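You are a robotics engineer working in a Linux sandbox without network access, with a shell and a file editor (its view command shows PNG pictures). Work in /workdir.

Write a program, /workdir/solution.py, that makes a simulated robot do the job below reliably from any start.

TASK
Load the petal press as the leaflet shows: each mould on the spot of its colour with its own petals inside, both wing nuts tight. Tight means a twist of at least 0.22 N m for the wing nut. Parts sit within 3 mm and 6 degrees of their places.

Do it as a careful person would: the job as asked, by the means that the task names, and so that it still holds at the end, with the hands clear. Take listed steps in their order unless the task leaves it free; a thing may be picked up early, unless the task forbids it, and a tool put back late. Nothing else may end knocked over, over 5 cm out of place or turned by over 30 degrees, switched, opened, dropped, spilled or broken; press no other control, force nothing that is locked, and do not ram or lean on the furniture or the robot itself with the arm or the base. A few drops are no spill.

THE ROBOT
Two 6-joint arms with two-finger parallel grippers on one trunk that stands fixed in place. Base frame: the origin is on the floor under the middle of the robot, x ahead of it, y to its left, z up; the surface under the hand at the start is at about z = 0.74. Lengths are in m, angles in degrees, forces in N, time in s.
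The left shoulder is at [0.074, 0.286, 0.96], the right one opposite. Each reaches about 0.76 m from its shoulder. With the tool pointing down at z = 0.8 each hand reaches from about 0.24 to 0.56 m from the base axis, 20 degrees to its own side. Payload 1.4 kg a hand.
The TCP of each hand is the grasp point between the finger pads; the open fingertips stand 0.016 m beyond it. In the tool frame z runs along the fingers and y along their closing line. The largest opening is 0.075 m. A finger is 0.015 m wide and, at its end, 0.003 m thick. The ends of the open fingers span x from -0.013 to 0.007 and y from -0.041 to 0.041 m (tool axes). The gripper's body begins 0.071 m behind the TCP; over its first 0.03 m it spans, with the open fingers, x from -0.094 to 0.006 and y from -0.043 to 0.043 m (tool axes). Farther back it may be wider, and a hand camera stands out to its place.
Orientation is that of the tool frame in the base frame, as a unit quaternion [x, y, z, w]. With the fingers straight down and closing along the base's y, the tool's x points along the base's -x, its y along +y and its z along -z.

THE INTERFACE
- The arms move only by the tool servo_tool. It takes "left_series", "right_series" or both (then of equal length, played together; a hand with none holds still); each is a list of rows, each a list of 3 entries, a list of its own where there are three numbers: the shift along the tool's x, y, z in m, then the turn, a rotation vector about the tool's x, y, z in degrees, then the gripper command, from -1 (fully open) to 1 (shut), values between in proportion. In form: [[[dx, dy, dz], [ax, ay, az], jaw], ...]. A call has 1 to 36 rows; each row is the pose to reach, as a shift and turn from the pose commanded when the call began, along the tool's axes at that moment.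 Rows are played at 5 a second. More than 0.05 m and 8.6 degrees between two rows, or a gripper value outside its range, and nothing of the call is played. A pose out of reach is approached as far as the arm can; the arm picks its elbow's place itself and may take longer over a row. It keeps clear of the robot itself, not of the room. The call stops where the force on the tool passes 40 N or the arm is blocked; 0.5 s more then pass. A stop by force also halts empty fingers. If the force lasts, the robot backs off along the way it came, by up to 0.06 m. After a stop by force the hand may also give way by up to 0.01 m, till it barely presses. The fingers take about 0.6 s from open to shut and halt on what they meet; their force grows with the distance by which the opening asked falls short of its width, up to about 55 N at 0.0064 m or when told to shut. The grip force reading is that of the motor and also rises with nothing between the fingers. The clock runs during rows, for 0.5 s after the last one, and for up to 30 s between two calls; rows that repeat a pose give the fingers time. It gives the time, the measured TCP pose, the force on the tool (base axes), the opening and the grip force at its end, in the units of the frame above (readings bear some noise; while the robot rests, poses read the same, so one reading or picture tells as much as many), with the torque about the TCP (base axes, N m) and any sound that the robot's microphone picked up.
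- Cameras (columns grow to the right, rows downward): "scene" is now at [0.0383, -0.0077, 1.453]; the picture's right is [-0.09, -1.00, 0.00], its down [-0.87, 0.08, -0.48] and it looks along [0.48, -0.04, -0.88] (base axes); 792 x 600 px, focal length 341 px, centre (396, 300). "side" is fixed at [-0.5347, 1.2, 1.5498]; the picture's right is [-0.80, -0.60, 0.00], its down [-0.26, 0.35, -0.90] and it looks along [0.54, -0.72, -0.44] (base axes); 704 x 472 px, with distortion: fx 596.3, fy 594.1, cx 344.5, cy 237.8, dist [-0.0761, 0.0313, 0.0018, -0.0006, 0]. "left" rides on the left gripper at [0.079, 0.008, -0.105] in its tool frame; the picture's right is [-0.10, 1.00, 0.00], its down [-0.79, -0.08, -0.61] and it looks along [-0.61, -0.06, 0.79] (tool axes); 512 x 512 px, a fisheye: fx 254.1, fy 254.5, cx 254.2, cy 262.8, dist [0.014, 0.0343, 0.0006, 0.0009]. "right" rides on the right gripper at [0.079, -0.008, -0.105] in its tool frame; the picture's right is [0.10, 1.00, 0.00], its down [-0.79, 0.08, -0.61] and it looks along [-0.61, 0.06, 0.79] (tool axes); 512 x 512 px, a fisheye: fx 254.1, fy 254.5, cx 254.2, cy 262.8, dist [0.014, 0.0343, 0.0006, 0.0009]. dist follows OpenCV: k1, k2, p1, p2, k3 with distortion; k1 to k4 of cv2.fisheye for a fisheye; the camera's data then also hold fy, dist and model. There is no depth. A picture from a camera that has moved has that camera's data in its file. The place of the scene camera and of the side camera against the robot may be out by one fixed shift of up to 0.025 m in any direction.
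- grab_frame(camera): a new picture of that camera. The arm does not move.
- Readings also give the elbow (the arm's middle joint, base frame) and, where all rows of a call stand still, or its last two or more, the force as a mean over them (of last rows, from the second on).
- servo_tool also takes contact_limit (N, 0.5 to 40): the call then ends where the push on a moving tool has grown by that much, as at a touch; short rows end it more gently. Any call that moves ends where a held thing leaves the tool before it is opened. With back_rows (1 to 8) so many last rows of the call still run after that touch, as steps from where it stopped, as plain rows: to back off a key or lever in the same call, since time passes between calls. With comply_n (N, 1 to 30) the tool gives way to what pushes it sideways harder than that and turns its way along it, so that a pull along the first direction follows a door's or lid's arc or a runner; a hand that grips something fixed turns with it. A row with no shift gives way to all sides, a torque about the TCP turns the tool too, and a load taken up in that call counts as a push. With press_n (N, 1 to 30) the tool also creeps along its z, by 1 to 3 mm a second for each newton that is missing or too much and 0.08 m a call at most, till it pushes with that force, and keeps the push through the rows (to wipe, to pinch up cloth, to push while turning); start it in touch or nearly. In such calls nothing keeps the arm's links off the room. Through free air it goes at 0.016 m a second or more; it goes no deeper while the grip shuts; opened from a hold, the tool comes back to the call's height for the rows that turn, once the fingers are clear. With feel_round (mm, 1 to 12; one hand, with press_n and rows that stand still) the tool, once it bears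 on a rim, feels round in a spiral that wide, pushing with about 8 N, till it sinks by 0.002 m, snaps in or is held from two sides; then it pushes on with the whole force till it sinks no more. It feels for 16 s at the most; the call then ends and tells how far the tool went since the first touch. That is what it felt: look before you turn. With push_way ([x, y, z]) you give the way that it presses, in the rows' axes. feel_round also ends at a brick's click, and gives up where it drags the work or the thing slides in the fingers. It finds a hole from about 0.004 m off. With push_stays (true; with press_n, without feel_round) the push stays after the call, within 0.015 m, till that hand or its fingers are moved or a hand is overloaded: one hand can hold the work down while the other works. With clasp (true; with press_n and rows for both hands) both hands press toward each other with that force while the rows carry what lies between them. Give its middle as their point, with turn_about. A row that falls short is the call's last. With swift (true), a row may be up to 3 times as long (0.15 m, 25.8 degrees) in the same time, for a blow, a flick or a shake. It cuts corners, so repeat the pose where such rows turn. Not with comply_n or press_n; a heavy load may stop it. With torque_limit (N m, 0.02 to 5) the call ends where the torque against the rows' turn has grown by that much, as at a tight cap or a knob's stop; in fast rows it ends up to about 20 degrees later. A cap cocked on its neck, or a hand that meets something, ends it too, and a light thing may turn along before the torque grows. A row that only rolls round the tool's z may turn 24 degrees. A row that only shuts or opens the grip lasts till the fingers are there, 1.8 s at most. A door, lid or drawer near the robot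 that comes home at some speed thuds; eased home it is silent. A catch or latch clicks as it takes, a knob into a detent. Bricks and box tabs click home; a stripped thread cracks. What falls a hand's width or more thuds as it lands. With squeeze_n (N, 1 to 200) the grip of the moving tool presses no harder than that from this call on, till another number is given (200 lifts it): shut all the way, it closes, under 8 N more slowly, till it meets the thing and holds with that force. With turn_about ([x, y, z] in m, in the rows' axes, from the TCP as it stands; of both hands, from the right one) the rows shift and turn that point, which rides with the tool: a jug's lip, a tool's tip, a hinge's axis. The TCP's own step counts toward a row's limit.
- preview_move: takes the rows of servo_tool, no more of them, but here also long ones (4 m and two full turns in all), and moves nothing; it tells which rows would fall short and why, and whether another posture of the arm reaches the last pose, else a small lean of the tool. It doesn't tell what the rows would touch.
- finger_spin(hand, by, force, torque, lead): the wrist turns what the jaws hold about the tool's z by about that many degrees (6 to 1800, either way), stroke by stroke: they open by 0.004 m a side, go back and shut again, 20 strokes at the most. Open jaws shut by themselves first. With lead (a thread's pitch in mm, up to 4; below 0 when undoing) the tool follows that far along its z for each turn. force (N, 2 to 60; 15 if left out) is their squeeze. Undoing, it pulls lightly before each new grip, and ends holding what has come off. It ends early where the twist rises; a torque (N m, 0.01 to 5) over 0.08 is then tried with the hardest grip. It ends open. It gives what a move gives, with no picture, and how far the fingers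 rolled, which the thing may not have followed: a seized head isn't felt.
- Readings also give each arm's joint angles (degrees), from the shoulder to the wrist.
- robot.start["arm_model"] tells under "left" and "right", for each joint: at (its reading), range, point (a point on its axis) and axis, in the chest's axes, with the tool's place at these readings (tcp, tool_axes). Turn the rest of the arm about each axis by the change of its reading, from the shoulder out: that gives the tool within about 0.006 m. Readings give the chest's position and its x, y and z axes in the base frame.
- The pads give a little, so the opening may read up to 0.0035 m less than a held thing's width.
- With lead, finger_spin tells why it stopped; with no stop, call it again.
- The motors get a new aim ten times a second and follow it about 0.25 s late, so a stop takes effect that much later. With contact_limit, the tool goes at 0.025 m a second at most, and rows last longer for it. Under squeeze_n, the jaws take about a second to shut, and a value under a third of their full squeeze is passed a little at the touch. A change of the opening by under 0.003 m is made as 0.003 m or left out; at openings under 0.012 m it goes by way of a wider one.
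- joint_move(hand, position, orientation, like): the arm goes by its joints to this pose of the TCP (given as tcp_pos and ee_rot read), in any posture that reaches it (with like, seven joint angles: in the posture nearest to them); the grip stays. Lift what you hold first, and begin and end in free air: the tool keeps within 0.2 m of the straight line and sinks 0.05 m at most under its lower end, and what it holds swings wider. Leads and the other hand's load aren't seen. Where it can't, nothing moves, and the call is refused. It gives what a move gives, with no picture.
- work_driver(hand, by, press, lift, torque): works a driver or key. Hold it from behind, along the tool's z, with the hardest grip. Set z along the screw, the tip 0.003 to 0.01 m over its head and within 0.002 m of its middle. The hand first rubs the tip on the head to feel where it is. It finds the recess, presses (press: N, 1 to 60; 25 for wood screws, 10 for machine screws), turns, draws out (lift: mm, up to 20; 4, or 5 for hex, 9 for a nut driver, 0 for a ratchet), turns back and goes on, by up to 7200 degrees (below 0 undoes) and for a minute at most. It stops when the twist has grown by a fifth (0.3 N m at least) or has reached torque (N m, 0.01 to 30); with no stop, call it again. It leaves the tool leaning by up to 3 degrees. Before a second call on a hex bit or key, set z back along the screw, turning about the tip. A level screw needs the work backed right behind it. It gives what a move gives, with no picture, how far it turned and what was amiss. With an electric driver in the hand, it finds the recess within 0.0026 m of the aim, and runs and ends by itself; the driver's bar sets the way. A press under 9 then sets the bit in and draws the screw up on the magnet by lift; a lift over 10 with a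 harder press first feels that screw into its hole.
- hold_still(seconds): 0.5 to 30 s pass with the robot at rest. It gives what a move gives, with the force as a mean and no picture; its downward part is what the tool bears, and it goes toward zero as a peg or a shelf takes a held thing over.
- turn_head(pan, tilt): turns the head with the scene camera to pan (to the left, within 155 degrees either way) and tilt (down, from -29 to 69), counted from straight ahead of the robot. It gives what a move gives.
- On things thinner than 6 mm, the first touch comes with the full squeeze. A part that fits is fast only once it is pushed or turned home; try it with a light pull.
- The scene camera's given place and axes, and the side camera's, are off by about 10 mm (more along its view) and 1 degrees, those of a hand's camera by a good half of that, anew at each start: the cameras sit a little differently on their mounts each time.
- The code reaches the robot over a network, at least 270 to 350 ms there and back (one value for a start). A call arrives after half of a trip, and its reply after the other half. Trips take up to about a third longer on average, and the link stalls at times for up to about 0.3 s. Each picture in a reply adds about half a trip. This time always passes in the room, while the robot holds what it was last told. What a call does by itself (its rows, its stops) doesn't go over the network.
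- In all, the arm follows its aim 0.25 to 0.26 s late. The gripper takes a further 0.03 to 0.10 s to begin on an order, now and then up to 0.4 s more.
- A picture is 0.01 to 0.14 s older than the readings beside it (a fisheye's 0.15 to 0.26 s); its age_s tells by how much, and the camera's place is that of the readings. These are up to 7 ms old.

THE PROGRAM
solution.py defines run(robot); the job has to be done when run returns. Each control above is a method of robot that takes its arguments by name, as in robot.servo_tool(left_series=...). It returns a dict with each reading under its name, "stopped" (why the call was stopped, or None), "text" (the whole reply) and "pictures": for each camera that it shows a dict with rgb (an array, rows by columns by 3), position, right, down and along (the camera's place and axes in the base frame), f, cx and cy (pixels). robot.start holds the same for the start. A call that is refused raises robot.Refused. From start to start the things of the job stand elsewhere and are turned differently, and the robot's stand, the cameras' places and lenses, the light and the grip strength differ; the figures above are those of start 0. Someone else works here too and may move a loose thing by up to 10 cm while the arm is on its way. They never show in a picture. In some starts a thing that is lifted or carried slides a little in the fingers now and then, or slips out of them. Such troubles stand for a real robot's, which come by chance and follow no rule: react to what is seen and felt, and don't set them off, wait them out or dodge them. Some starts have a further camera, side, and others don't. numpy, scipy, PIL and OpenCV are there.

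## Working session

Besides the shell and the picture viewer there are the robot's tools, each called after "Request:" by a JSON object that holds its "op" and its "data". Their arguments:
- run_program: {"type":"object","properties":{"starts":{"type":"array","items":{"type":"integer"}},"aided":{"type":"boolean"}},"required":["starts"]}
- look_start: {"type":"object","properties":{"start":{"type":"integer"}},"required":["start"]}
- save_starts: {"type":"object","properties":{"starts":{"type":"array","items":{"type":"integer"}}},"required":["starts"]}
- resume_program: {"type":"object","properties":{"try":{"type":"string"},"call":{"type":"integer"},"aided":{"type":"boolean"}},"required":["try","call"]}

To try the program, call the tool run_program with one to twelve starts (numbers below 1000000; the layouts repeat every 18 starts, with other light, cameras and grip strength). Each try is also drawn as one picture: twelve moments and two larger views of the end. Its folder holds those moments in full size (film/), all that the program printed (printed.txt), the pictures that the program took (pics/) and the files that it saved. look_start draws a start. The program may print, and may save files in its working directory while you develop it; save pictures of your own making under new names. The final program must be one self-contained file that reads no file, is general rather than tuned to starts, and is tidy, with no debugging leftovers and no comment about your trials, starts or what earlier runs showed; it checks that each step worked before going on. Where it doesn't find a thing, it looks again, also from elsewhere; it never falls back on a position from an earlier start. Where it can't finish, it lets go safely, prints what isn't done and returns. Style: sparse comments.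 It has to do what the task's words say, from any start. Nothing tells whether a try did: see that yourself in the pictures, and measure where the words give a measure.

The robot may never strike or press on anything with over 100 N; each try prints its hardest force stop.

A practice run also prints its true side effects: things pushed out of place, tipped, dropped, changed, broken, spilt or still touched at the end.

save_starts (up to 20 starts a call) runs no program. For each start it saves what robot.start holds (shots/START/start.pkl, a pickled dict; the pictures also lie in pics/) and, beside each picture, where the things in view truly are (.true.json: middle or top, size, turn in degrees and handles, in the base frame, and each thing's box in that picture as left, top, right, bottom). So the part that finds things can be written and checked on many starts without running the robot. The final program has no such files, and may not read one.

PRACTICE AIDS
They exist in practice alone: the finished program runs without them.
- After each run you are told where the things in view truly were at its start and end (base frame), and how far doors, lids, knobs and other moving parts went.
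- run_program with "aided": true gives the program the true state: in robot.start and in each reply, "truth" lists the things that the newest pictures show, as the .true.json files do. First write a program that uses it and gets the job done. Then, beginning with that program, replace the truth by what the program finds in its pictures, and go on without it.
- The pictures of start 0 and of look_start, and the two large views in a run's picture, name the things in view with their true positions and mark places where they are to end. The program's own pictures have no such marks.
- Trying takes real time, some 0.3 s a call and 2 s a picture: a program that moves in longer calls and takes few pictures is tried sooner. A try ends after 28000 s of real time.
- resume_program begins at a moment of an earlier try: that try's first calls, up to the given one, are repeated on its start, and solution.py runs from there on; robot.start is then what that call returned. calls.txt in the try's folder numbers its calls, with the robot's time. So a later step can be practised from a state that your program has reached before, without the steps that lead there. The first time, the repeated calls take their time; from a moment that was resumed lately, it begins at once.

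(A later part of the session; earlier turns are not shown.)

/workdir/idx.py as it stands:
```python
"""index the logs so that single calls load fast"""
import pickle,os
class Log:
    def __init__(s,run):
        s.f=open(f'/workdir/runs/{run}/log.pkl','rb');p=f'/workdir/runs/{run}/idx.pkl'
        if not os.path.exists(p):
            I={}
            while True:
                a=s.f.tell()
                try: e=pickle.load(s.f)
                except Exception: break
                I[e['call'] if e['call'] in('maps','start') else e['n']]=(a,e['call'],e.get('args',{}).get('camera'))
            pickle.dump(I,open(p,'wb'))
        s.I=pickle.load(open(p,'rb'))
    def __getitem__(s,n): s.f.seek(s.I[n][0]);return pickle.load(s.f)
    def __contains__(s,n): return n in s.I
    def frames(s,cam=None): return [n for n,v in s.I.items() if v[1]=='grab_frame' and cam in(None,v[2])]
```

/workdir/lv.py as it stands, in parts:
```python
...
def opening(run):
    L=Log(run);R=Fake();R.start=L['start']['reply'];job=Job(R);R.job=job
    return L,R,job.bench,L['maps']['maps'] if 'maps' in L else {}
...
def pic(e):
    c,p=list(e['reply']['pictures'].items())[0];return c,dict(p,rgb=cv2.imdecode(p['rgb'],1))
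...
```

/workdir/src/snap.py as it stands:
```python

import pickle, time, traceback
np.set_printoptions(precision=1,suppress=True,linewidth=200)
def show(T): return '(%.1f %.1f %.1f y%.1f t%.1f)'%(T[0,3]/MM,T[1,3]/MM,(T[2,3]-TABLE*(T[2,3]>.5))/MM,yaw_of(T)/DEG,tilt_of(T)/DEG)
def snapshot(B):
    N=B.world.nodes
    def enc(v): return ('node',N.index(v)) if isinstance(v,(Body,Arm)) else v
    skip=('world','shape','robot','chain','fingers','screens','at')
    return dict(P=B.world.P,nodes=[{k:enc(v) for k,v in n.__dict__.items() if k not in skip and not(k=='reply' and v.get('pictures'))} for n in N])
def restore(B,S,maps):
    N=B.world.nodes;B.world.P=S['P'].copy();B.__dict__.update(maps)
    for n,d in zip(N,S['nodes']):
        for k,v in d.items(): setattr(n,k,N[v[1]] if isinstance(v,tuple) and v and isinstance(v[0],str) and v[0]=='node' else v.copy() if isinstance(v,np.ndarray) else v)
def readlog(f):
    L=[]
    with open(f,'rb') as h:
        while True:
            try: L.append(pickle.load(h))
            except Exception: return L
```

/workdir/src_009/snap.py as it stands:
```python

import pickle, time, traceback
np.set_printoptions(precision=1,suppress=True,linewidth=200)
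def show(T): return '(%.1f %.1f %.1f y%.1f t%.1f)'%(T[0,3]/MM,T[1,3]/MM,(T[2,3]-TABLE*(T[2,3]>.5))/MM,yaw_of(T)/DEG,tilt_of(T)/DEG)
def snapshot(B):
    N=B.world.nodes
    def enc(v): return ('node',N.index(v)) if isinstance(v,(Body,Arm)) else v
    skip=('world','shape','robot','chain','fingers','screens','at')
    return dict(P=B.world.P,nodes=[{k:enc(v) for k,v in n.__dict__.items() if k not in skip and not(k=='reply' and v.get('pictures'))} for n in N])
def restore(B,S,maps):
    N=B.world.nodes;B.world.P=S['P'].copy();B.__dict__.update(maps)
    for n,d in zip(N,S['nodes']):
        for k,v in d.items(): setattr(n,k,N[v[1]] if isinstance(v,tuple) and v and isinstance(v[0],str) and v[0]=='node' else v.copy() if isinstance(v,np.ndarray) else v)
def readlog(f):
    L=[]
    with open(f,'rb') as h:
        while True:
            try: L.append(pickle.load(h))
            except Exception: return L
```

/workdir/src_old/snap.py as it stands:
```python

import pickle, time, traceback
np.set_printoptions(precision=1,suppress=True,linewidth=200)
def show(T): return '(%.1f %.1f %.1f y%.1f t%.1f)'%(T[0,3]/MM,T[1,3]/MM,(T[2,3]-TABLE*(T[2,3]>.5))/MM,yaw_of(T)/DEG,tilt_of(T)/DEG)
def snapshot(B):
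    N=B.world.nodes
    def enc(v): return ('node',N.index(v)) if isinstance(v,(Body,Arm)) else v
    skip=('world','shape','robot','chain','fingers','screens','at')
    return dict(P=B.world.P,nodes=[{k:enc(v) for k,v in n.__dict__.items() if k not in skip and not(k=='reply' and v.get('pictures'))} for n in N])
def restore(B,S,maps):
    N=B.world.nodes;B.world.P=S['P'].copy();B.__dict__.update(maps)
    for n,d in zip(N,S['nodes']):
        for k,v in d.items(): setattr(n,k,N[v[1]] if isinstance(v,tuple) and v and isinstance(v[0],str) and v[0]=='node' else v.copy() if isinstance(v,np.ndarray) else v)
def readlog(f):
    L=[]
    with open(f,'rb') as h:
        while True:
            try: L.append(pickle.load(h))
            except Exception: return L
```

Request:
{"op": "run_program", "data": {"starts": [1,2,7,11,19], "aided": true}}

```text
start 1: the program ran to its end; ended at 56 s after 17 calls; force stops 0; side effects: none; picture: runs/010_start1/film.png
truly, at the start (base frame, m): petal press base middle [0.41, -0.017, 0.782], turned 84.0 degrees; white lower mould middle [0.518, 0.297, 0.753], turned 25.0 degrees; cosmos petal stack middle [0.445, -0.267, 0.759], turned -87.0 degrees; white mould lid middle [0.318, 0.2, 0.747], turned 143.0 degrees; blue lower mould middle [0.319, 0.323, 0.753], turned 49.0 degrees; rose petal stack middle [0.452, -0.37, 0.759], turned -87.0 degrees; blue mould lid middle [0.428, 0.434, 0.747], turned 60.0 degrees; teal lower mould middle [0.441, 0.345, 0.753], turned 100.0 degrees; poppy petal stack middle [0.443, -0.215, 0.759], turned -87.0 degrees; teal mould lid middle [0.592, 0.425, 0.747], turned -62.0 degrees; yellow lower mould middle [0.429, 0.234, 0.753], turned -29.0 degrees; lily petal stack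 middle [0.448, -0.319, 0.759], turned -87.0 degrees; yellow mould lid middle [0.342, 0.447, 0.747], turned 24.0 degrees; clamp bar middle [0.307, -0.037, 0.747], turned 94.0 degrees; stop sleeve middle [0.495, 0.063, 0.757], turned 66.0 degrees; thick washer middle [0.325, -0.295, 0.743], turned -148.0 degrees
truly, at the end (base frame, m): petal press base middle [0.41, -0.017, 0.782], turned 84.0 degrees; white lower mould middle [0.518, 0.297, 0.753], turned 25.0 degrees; cosmos petal stack middle [0.445, -0.267, 0.759], turned -87.0 degrees; white mould lid middle [0.318, 0.2, 0.747], turned 143.0 degrees; blue lower mould middle [0.319, 0.323, 0.753], turned 49.0 degrees; rose petal stack middle [0.452, -0.37, 0.759], turned -87.0 degrees; blue mould lid middle [0.428, 0.434, 0.747], turned 60.0 degrees; teal lower mould middle [0.441, 0.345, 0.753], turned 100.0 degrees; poppy petal stack middle [0.443, -0.215, 0.759], turned -87.0 degrees; teal mould lid middle [0.592, 0.425, 0.747], turned -62.0 degrees; yellow lower mould middle [0.429, 0.234, 0.753], turned -29.0 degrees; lily petal stack middle [0.448, -0.319, 0.759], turned -87.0 degrees; yellow mould lid middle [0.342, 0.447, 0.747], turned 24.0 degrees; clamp bar middle [0.307, -0.037, 0.747], turned 94.0 degrees; stop sleeve middle [0.495, 0.063, 0.757], turned 66.0 degrees; thick washer middle [0.325, -0.295, 0.743], turned -148.0 degrees
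real 48 cpu 5 calls 17

start 2: the program ran to its end; ended at 14 s after 6 calls; force stops 0; side effects: none; picture: runs/010_start2/film.png
truly, at the start (base frame, m): petal press base middle [0.561, -0.074, 0.782], turned -92.0 degrees; white lower mould middle [0.524, 0.377, 0.753], turned 151.0 degrees; cosmos petal stack middle [0.525, -0.351, 0.759], turned -75.0 degrees; white mould lid middle [0.418, 0.161, 0.747], turned -28.0 degrees; blue lower mould middle [0.565, 0.127, 0.753], turned -100.0 degrees; rose petal stack middle [0.554, -0.451, 0.759], turned -75.0 degrees; blue mould lid middle [0.408, 0.389, 0.747], turned -107.0 degrees; teal lower mould middle [0.667, 0.235, 0.753], turned 55.0 degrees; poppy petal stack middle [0.513, -0.301, 0.759], turned -75.0 degrees; teal mould lid middle [0.655, 0.367, 0.747], turned -28.0 degrees; yellow lower mould middle [0.565, 0.235, 0.753], turned -144.0 degrees; lily petal stack middle [0.539, -0.402, 0.759], turned -75.0 degrees; yellow mould lid middle [0.467, 0.243, 0.747], turned -69.0 degrees; clamp bar middle [0.465, -0.031, 0.747], turned -98.0 degrees; stop sleeve middle [0.389, -0.098, 0.757], turned 127.0 degrees; thick washer middle [0.481, -0.219, 0.743], turned -59.0 degrees
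truly, at the end (base frame, m): petal press base middle [0.561, -0.074, 0.782], turned -92.0 degrees; white lower mould middle [0.524, 0.377, 0.753], turned 151.0 degrees; cosmos petal stack middle [0.525, -0.351, 0.759], turned -75.0 degrees; white mould lid middle [0.418, 0.161, 0.747], turned -28.0 degrees; blue lower mould middle [0.565, 0.127, 0.753], turned -100.0 degrees; rose petal stack middle [0.554, -0.451, 0.759], turned -75.0 degrees; blue mould lid middle [0.408, 0.389, 0.747], turned -107.0 degrees; teal lower mould middle [0.667, 0.235, 0.753], turned 55.0 degrees; poppy petal stack middle [0.513, -0.301, 0.759], turned -75.0 degrees; teal mould lid middle [0.655, 0.367, 0.747], turned -28.0 degrees; yellow lower mould middle [0.565, 0.235, 0.753], turned -144.0 degrees; lily petal stack middle [0.539, -0.402, 0.759], turned -75.0 degrees; yellow mould lid middle [0.467, 0.243, 0.747], turned -69.0 degrees; clamp bar middle [0.465, -0.031, 0.747], turned -98.0 degrees; stop sleeve middle [0.389, -0.098, 0.757], turned 127.0 degrees; thick washer middle [0.481, -0.219, 0.743], turned -59.0 degrees
goal)
    ~~~~~~~~~~~^^^^^^^^^^^
  File "solution.py", line 1025, in anchor
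    reply = self.robot.joint_move(hand=self.name, position=T[:3, 3].tolist(),
                                  orientation=Rotation.from_matrix(T[:3, :3]).as_quat().tolist())
  File "solution.py", line 1834, in call
    try: r=getattr(s.r,name)(**k)
           ~~~~~~~~~~~~~~~~~^^^^^
           ~~~~~~~~~~~~^^
Refused: it found no way there; nothing moved

real 12 cpu 2 calls 5

start 7: the program ran to its end; ended at 54 s after 17 calls; force stops 0; side effects: none; picture: runs/010_start7/film.png
truly, at the start (base frame, m): petal press base middle [0.508, -0.094, 0.782], turned -88.0 degrees; white lower mould middle [0.69, 0.231, 0.753], turned -164.0 degrees; cosmos petal stack middle [0.537, -0.353, 0.759], turned -86.0 degrees; white mould lid middle [0.603, 0.352, 0.747], turned 159.0 degrees; blue lower mould middle [0.566, 0.115, 0.753], turned -132.0 degrees; rose petal stack middle [0.547, -0.456, 0.759], turned -86.0 degrees; blue mould lid middle [0.497, 0.338, 0.747], turned 49.0 degrees; teal lower mould middle [0.395, 0.324, 0.753], turned -176.0 degrees; poppy petal stack middle [0.535, -0.301, 0.759], turned -86.0 degrees; teal mould lid middle [0.415, 0.121, 0.747], turned -49.0 degrees; yellow lower mould middle [0.696, 0.129, 0.753], turned -174.0 degrees; lily petal stack middle [0.542, -0.404, 0.759], turned -86.0 degrees; yellow mould lid middle [0.481, 0.254, 0.747], turned 147.0 degrees; clamp bar middle [0.408, -0.113, 0.747], turned 94.0 degrees; stop sleeve middle [0.39, -0.405, 0.757], turned 0.0 degrees; thick washer middle [0.466, -0.49, 0.743], turned -72.0 degrees
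truly, at the end (base frame, m): petal press base middle [0.508, -0.094, 0.782], turned -88.0 degrees; white lower mould middle [0.69, 0.231, 0.753], turned -164.0 degrees; cosmos petal stack middle [0.537, -0.353, 0.759], turned -86.0 degrees; white mould lid middle [0.603, 0.352, 0.747], turned 159.0 degrees; blue lower mould middle [0.566, 0.115, 0.753], turned -132.0 degrees; rose petal stack middle [0.547, -0.456, 0.759], turned -86.0 degrees; blue mould lid middle [0.497, 0.338, 0.747], turned 49.0 degrees; teal lower mould middle [0.395, 0.324, 0.753], turned -176.0 degrees; poppy petal stack middle [0.535, -0.301, 0.759], turned -86.0 degrees; teal mould lid middle [0.415, 0.121, 0.747], turned -49.0 degrees; yellow lower mould middle [0.696, 0.129, 0.753], turned -174.0 degrees; lily petal stack middle [0.542, -0.404, 0.759], turned -86.0 degrees; yellow mould lid middle [0.481, 0.254, 0.747], turned 147.0 degrees; clamp bar middle [0.408, -0.113, 0.747], turned 94.0 degrees; stop sleeve middle [0.39, -0.405, 0.757], turned 0.0 degrees; thick washer middle [0.466, -0.49, 0.743], turned -72.0 degrees
real 46 cpu 5 calls 17

start 11: the program ran to its end; ended at 55 s after 17 calls; force stops 0; side effects: none; picture: runs/010_start11/film.png
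truly, at the start (base frame, m): petal press base middle [0.405, -0.031, 0.782], turned -96.0 degrees; white lower mould middle [0.521, 0.276, 0.753], turned -149.0 degrees; cosmos petal stack middle [0.37, -0.393, 0.759], turned -77.0 degrees; white mould lid middle [0.249, 0.153, 0.747], turned 20.0 degrees; blue lower mould middle [0.551, 0.177, 0.753], turned -3.0 degrees; rose petal stack middle [0.395, -0.494, 0.759], turned -77.0 degrees; blue mould lid middle [0.318, 0.321, 0.747], turned 176.0 degrees; teal lower mould middle [0.397, 0.341, 0.753], turned -75.0 degrees; poppy petal stack middle [0.36, -0.342, 0.759], turned -77.0 degrees; teal mould lid middle [0.259, 0.238, 0.747], turned -24.0 degrees; yellow lower mould middle [0.408, 0.157, 0.753], turned -89.0 degrees; lily petal stack middle [0.382, -0.444, 0.759], turned -77.0 degrees; yellow mould lid middle [0.235, 0.349, 0.747], turned -35.0 degrees; clamp bar middle [0.273, -0.163, 0.747], turned -87.0 degrees; stop sleeve middle [0.535, -0.442, 0.757], turned -77.0 degrees; thick washer middle [0.279, -0.397, 0.743], turned -110.0 degrees
truly, at the end (base frame, m): petal press base middle [0.405, -0.031, 0.782], turned -96.0 degrees; white lower mould middle [0.521, 0.276, 0.753], turned -149.0 degrees; cosmos petal stack middle [0.37, -0.393, 0.759], turned -77.0 degrees; white mould lid middle [0.249, 0.153, 0.747], turned 20.0 degrees; blue lower mould middle [0.551, 0.177, 0.753], turned -3.0 degrees; rose petal stack middle [0.395, -0.494, 0.759], turned -77.0 degrees; blue mould lid middle [0.318, 0.321, 0.747], turned 176.0 degrees; teal lower mould middle [0.397, 0.341, 0.753], turned -75.0 degrees; poppy petal stack middle [0.36, -0.342, 0.759], turned -77.0 degrees; teal mould lid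 middle [0.259, 0.238, 0.747], turned -24.0 degrees; yellow lower mould middle [0.408, 0.157, 0.753], turned -89.0 degrees; lily petal stack middle [0.382, -0.444, 0.759], turned -77.0 degrees; yellow mould lid middle [0.235, 0.349, 0.747], turned -35.0 degrees; clamp bar middle [0.273, -0.163, 0.747], turned -87.0 degrees; stop sleeve middle [0.535, -0.442, 0.757], turned -77.0 degrees; thick washer middle [0.279, -0.397, 0.743], turned -110.0 degrees
real 49 cpu 5 calls 17

start 19: the program ran to its end; ended at 54 s after 17 calls; force stops 0; side effects: none; picture: runs/010_start19/film.png
truly, at the start (base frame, m): petal press base middle [0.41, -0.017, 0.782], turned 84.0 degrees; white lower mould middle [0.518, 0.297, 0.753], turned 25.0 degrees; cosmos petal stack middle [0.445, -0.267, 0.759], turned -87.0 degrees; white mould lid middle [0.318, 0.2, 0.747], turned 143.0 degrees; blue lower mould middle [0.319, 0.323, 0.753], turned 49.0 degrees; rose petal stack middle [0.452, -0.37, 0.759], turned -87.0 degrees; blue mould lid middle [0.428, 0.434, 0.747], turned 60.0 degrees; teal lower mould middle [0.441, 0.345, 0.753], turned 100.0 degrees; poppy petal stack middle [0.443, -0.215, 0.759], turned -87.0 degrees; teal mould lid middle [0.592, 0.425, 0.747], turned -62.0 degrees; yellow lower mould middle [0.429, 0.234, 0.753], turned -29.0 degrees; lily petal stack middle [0.448, -0.319, 0.759], turned -87.0 degrees; yellow mould lid middle [0.342, 0.447, 0.747], turned 24.0 degrees; clamp bar middle [0.307, -0.037, 0.747], turned 94.0 degrees; stop sleeve middle [0.495, 0.063, 0.757], turned 66.0 degrees; thick washer middle [0.325, -0.295, 0.743], turned -148.0 degrees
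truly, at the end (base frame, m): petal press base middle [0.41, -0.017, 0.782], turned 84.0 degrees; white lower mould middle [0.518, 0.297, 0.753], turned 25.0 degrees; cosmos petal stack middle [0.445, -0.267, 0.759], turned -87.0 degrees; white mould lid middle [0.318, 0.2, 0.747], turned 143.0 degrees; blue lower mould middle [0.319, 0.323, 0.753], turned 49.0 degrees; rose petal stack middle [0.452, -0.37, 0.759], turned -87.0 degrees; blue mould lid middle [0.428, 0.434, 0.747], turned 60.0 degrees; teal lower mould middle [0.441, 0.345, 0.753], turned 100.0 degrees; poppy petal stack middle [0.443, -0.215, 0.759], turned -87.0 degrees; teal mould lid middle [0.592, 0.425, 0.747], turned -62.0 degrees; yellow lower mould middle [0.429, 0.234, 0.753], turned -29.0 degrees; lily petal stack middle [0.448, -0.319, 0.759], turned -87.0 degrees; yellow mould lid middle [0.342, 0.447, 0.747], turned 24.0 degrees; clamp bar middle [0.307, -0.037, 0.747], turned 94.0 degrees; stop sleeve middle [0.495, 0.063, 0.757], turned 66.0 degrees; thick washer middle [0.325, -0.295, 0.743], turned -148.0 degrees
real 49 cpu 5 calls 17
```

```bash
cd /workdir; grep -v seek runs/010_start2/notes.txt | cut -c1-420 | head -12; grep -h seek runs/010_start*/notes.txt | awk '{for(i=1;i<=NF;i++) if($i ~ /^0\.[0-9]+$/ && $i<0.66) print}' | cut -c1-90; python - <<'E'
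from lv import *
ims=[]
for r in ['010_start2','010_start1']:
    L,R,B,maps=opening(r);c,p=pic(L[4]);ims.append(p['rgb'][40:560,:,::-1])
cv2.imwrite('a.png',np.hstack(ims))
E
```

```text
4 t5 track head camera 0.95 missed: []
5 t13 TEXT servo_tool ["right hand out of reach, approached as far as the arm can: row 26 (row 26: the arm would meet the robot's body; short by 0.024 m and 0.0 degrees)"]
5 t13 REFUSED joint_move it found no way there; nothing moved
5 t13 Traceback (most recent call last):
  File "solution.py", line 1853, in run
    try: main(job)
         ~~~~^^^^^
  File "solution.py", line 1857, in main
    def main(job): job.prepare()
                   ~~~~~~~~~~~^^
  File "solution.py", line 1770, in prepare
    self.go(arm, pose(rot_axis(2, yaw * side) @ DOWN, (x - 0.07, y + dy * side + 0.04, z)), opening)
4 t6 seek base 0.88 (399.8 12.2 0.0 y83.4 t0.0)
4 t6 seek white lid 0.86 (308.3 232.3 0.0 y143.2 t0.0)
4 t6 seek blue lid 0.84 (422.3 470.7 0.0 y60.0 t0.0)
4 t6 seek teal lid 0.84 (589.3 461.2 0.0 y-62.2 t0.0)
4 t6 seek yellow lid 0.77 (334.5 485.5 0.0 y22.2 t0.0)
4 t6 seek white lower mould 0.89 (511.7 330.9 0.0 y25.3 t0.0)
4 t6 seek blue lower mould 0.86 (310.6 359.8 0.0 y46.2 t0.0)
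4 t6 seek teal lower mould 0.93 (433.6 379.8 0.0 y100.1 t0.0)
4 t6 seek yellow lower mould 0.91 (419.3 266.1 0.0 y-25.6 t0.0)
4 t6 seek clamp bar 0.95 (294.3 -9.5 0.0 y93.6 t0.0)
4 t6 seek sleeve 1 0.95 (484.9 91.3 0.0 y0.0 t0.0)
4 t6 seek sleeve 2 0.94 (578.3 -357.5 0.0 y0.0 t0.0)
4 t6 seek washer 1 0.86 (310.7 -268.0 0.0 y0.0 t0.0)
4 t6 seek washer 2 0.85 (486.8 -115.5 0.0 y0.0 t0.0)
4 t6 seek nut 1 0.89 (329.7 -316.2 0.0 y150.0 t0.0)
4 t6 seek nut 2 0.88 (519.9 -278.4 0.0 y168.5 t0.0)
4 t6 seek base 0.83 (417.9 -39.5 0.0 y-96.4 t0.0)
4 t6 seek white lid 0.84 (261.4 148.0 0.0 y19.0 t0.0)
4 t6 seek blue lid 0.81 (331.1 314.3 0.0 y176.0 t0.0)
4 t6 seek teal lid 0.89 (272.3 233.1 0.0 y-24.5 t0.0)
4 t6 seek yellow lid 0.82 (248.9 343.2 0.0 y-35.5 t0.0)
4 t6 seek white lower mould 0.87 (535.7 267.5 0.0 y-147.9 t0.0)
4 t6 seek blue lower mould 0.81 (566.0 167.9 0.0 y-3.5 t0.0)
4 t6 seek teal lower mould 0.85 (412.3 334.5 0.0 y-75.0 t0.0)
4 t6 seek yellow lower mould 0.88 (421.1 147.9 0.0 y-91.9 t0.0)
4 t6 seek clamp bar 0.88 (282.8 -171.0 0.0 y-87.1 t0.0)
4 t6 seek sleeve 1 0.96 (300.8 -499.4 0.0 y0.0 t0.0)
4 t6 seek sleeve 2 0.95 (546.9 -459.2 0.0 y0.0 t0.0)
4 t6 seek washer 1 0.9 (507.0 -387.9 0.0 y0.0 t0.0)
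4 t6 seek washer 2 0.87 (289.0 -409.4 0.0 y0.0 t0.0)
4 t6 seek nut 1 0.94 (270.4 -583.8 0.0 y116.6 t0.0)
4 t6 seek nut 2 0.93 (445.8 -266.1 0.0 y103.0 t0.0)
4 t6 seek base 0.84 (399.2 -14.7 0.0 y84.0 t0.0)
4 t6 seek white lid 0.85 (308.3 201.5 0.0 y142.5 t0.0)
4 t6 seek blue lid 0.8 (420.3 438.0 0.0 y60.0 t0.0)
4 t6 seek teal lid 0.79 (584.4 428.2 0.0 y-62.6 t0.0)
4 t6 seek yellow lid 0.77 (333.9 451.3 0.0 y23.8 t0.0)
4 t6 seek white lower mould 0.88 (509.3 299.7 0.0 y24.1 t0.0)
4 t6 seek blue lower mould 0.81 (311.4 326.5 0.0 y49.0 t0.0)
4 t6 seek teal lower mould 0.89 (431.8 347.8 0.0 y98.0 t0.0)
4 t6 seek yellow lower mould 0.87 (419.4 235.9 0.0 y-27.9 t0.0)
4 t6 seek clamp bar 0.94 (296.6 -34.9 0.0 y93.8 t0.0)
4 t6 seek sleeve 1 0.91 (577.6 -374.7 0.0 y0.0 t0.0)
4 t6 seek sleeve 2 0.89 (483.1 64.9 0.0 y0.0 t0.0)
4 t6 seek washer 1 0.84 (312.5 -289.6 0.0 y0.0 t0.0)
4 t6 seek washer 2 0.82 (485.4 -140.1 0.0 y0.0 t0.0)
4 t6 seek nut 1 0.9 (330.6 -337.1 0.0 y-23.9 t0.0)
4 t6 seek nut 2 0.86 (518.1 -297.3 0.0 y-10.9 t0.0)
4 t5 seek base 0.33 (566.9 67.3 0.0 y90.4 t0.0)
4 t5 seek base 0.33 (566.9 67.3 0.0 y90.4 t0.0)
4 t5 seek white lid 0.84 (423.0 150.7 0.0 y-30.0 t0.0)
4 t5 seek blue lid 0.84 (412.3 376.4 0.0 y-108.3 t0.0)
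4 t5 seek teal lid 0.82 (657.8 353.5 0.0 y-30.0 t0.0)
4 t5 seek yellow lid 0.84 (471.0 232.3 0.0 y-66.5 t0.0)
4 t5 seek white lower mould 0.84 (527.7 363.8 0.0 y150.0 t0.0)
4 t5 seek blue lower mould 0.83 (567.7 115.9 0.0 y-101.2 t0.0)
4 t5 seek teal lower mould 0.91 (667.6 222.2 0.0 y53.0 t0.0)
4 t5 seek yellow lower mould 0.9 (567.4 224.1 0.0 y-147.5 t0.0)
4 t5 seek clamp bar 0.99 (469.1 -40.7 0.0 y82.0 t0.0)
4 t5 seek sleeve 1 0.96 (376.4 -148.6 0.0 y0.0 t0.0)
4 t5 seek sleeve 2 0.96 (391.6 -105.6 0.0 y0.0 t0.0)
4 t5 seek washer 1 0.92 (482.9 -227.8 0.0 y0.0 t0.0)
4 t5 seek washer 2 0.78 (633.2 -428.3 0.0 y0.0 t0.0)
4 t5 seek nut 1 0.92 (439.4 -467.2 0.0 y-16.9 t0.0)
4 t5 seek nut 2 0.87 (277.1 644.6 0.0 y25.1 t0.0)
4 t5 seek base 0.8 (518.4 -106.6 0.0 y-87.0 t0.0)
4 t5 seek white lid 0.76 (603.1 327.0 0.0 y159.2 t0.0)
4 t5 seek blue lid 0.76 (500.5 313.8 0.0 y51.4 t0.0)
4 t5 seek teal lid 0.78 (423.6 102.8 0.0 y-48.6 t0.0)
4 t5 seek yellow lid 0.76 (486.2 232.3 0.0 y146.2 t0.0)
4 t5 seek white lower mould 0.84 (691.6 210.3 0.0 y-164.5 t0.0)
4 t5 seek blue lower mould 0.81 (573.0 97.5 0.0 y-131.8 t0.0)
4 t5 seek teal lower mould 0.83 (402.4 298.1 0.0 y-174.3 t0.0)
4 t5 seek yellow lower mould 0.83 (699.4 112.2 0.0 y-171.1 t0.0)
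4 t5 seek clamp bar 0.92 (421.1 -126.3 0.0 y-85.6 t0.0)
4 t5 seek sleeve 1 0.95 (405.4 -411.5 0.0 y0.0 t0.0)
4 t5 seek sleeve 2 0.95 (409.4 -525.8 0.0 y0.0 t0.0)
4 t5 seek washer 1 0.92 (482.9 -497.0 0.0 y0.0 t0.0)
4 t5 seek washer 2 0.91 (421.3 -456.6 0.0 y0.0 t0.0)
4 t5 seek nut 1 0.91 (453.8 -349.6 0.0 y60.0 t0.0)
4 t5 seek nut 2 0.9 (472.4 -413.8 0.0 y113.0 t0.0)
```

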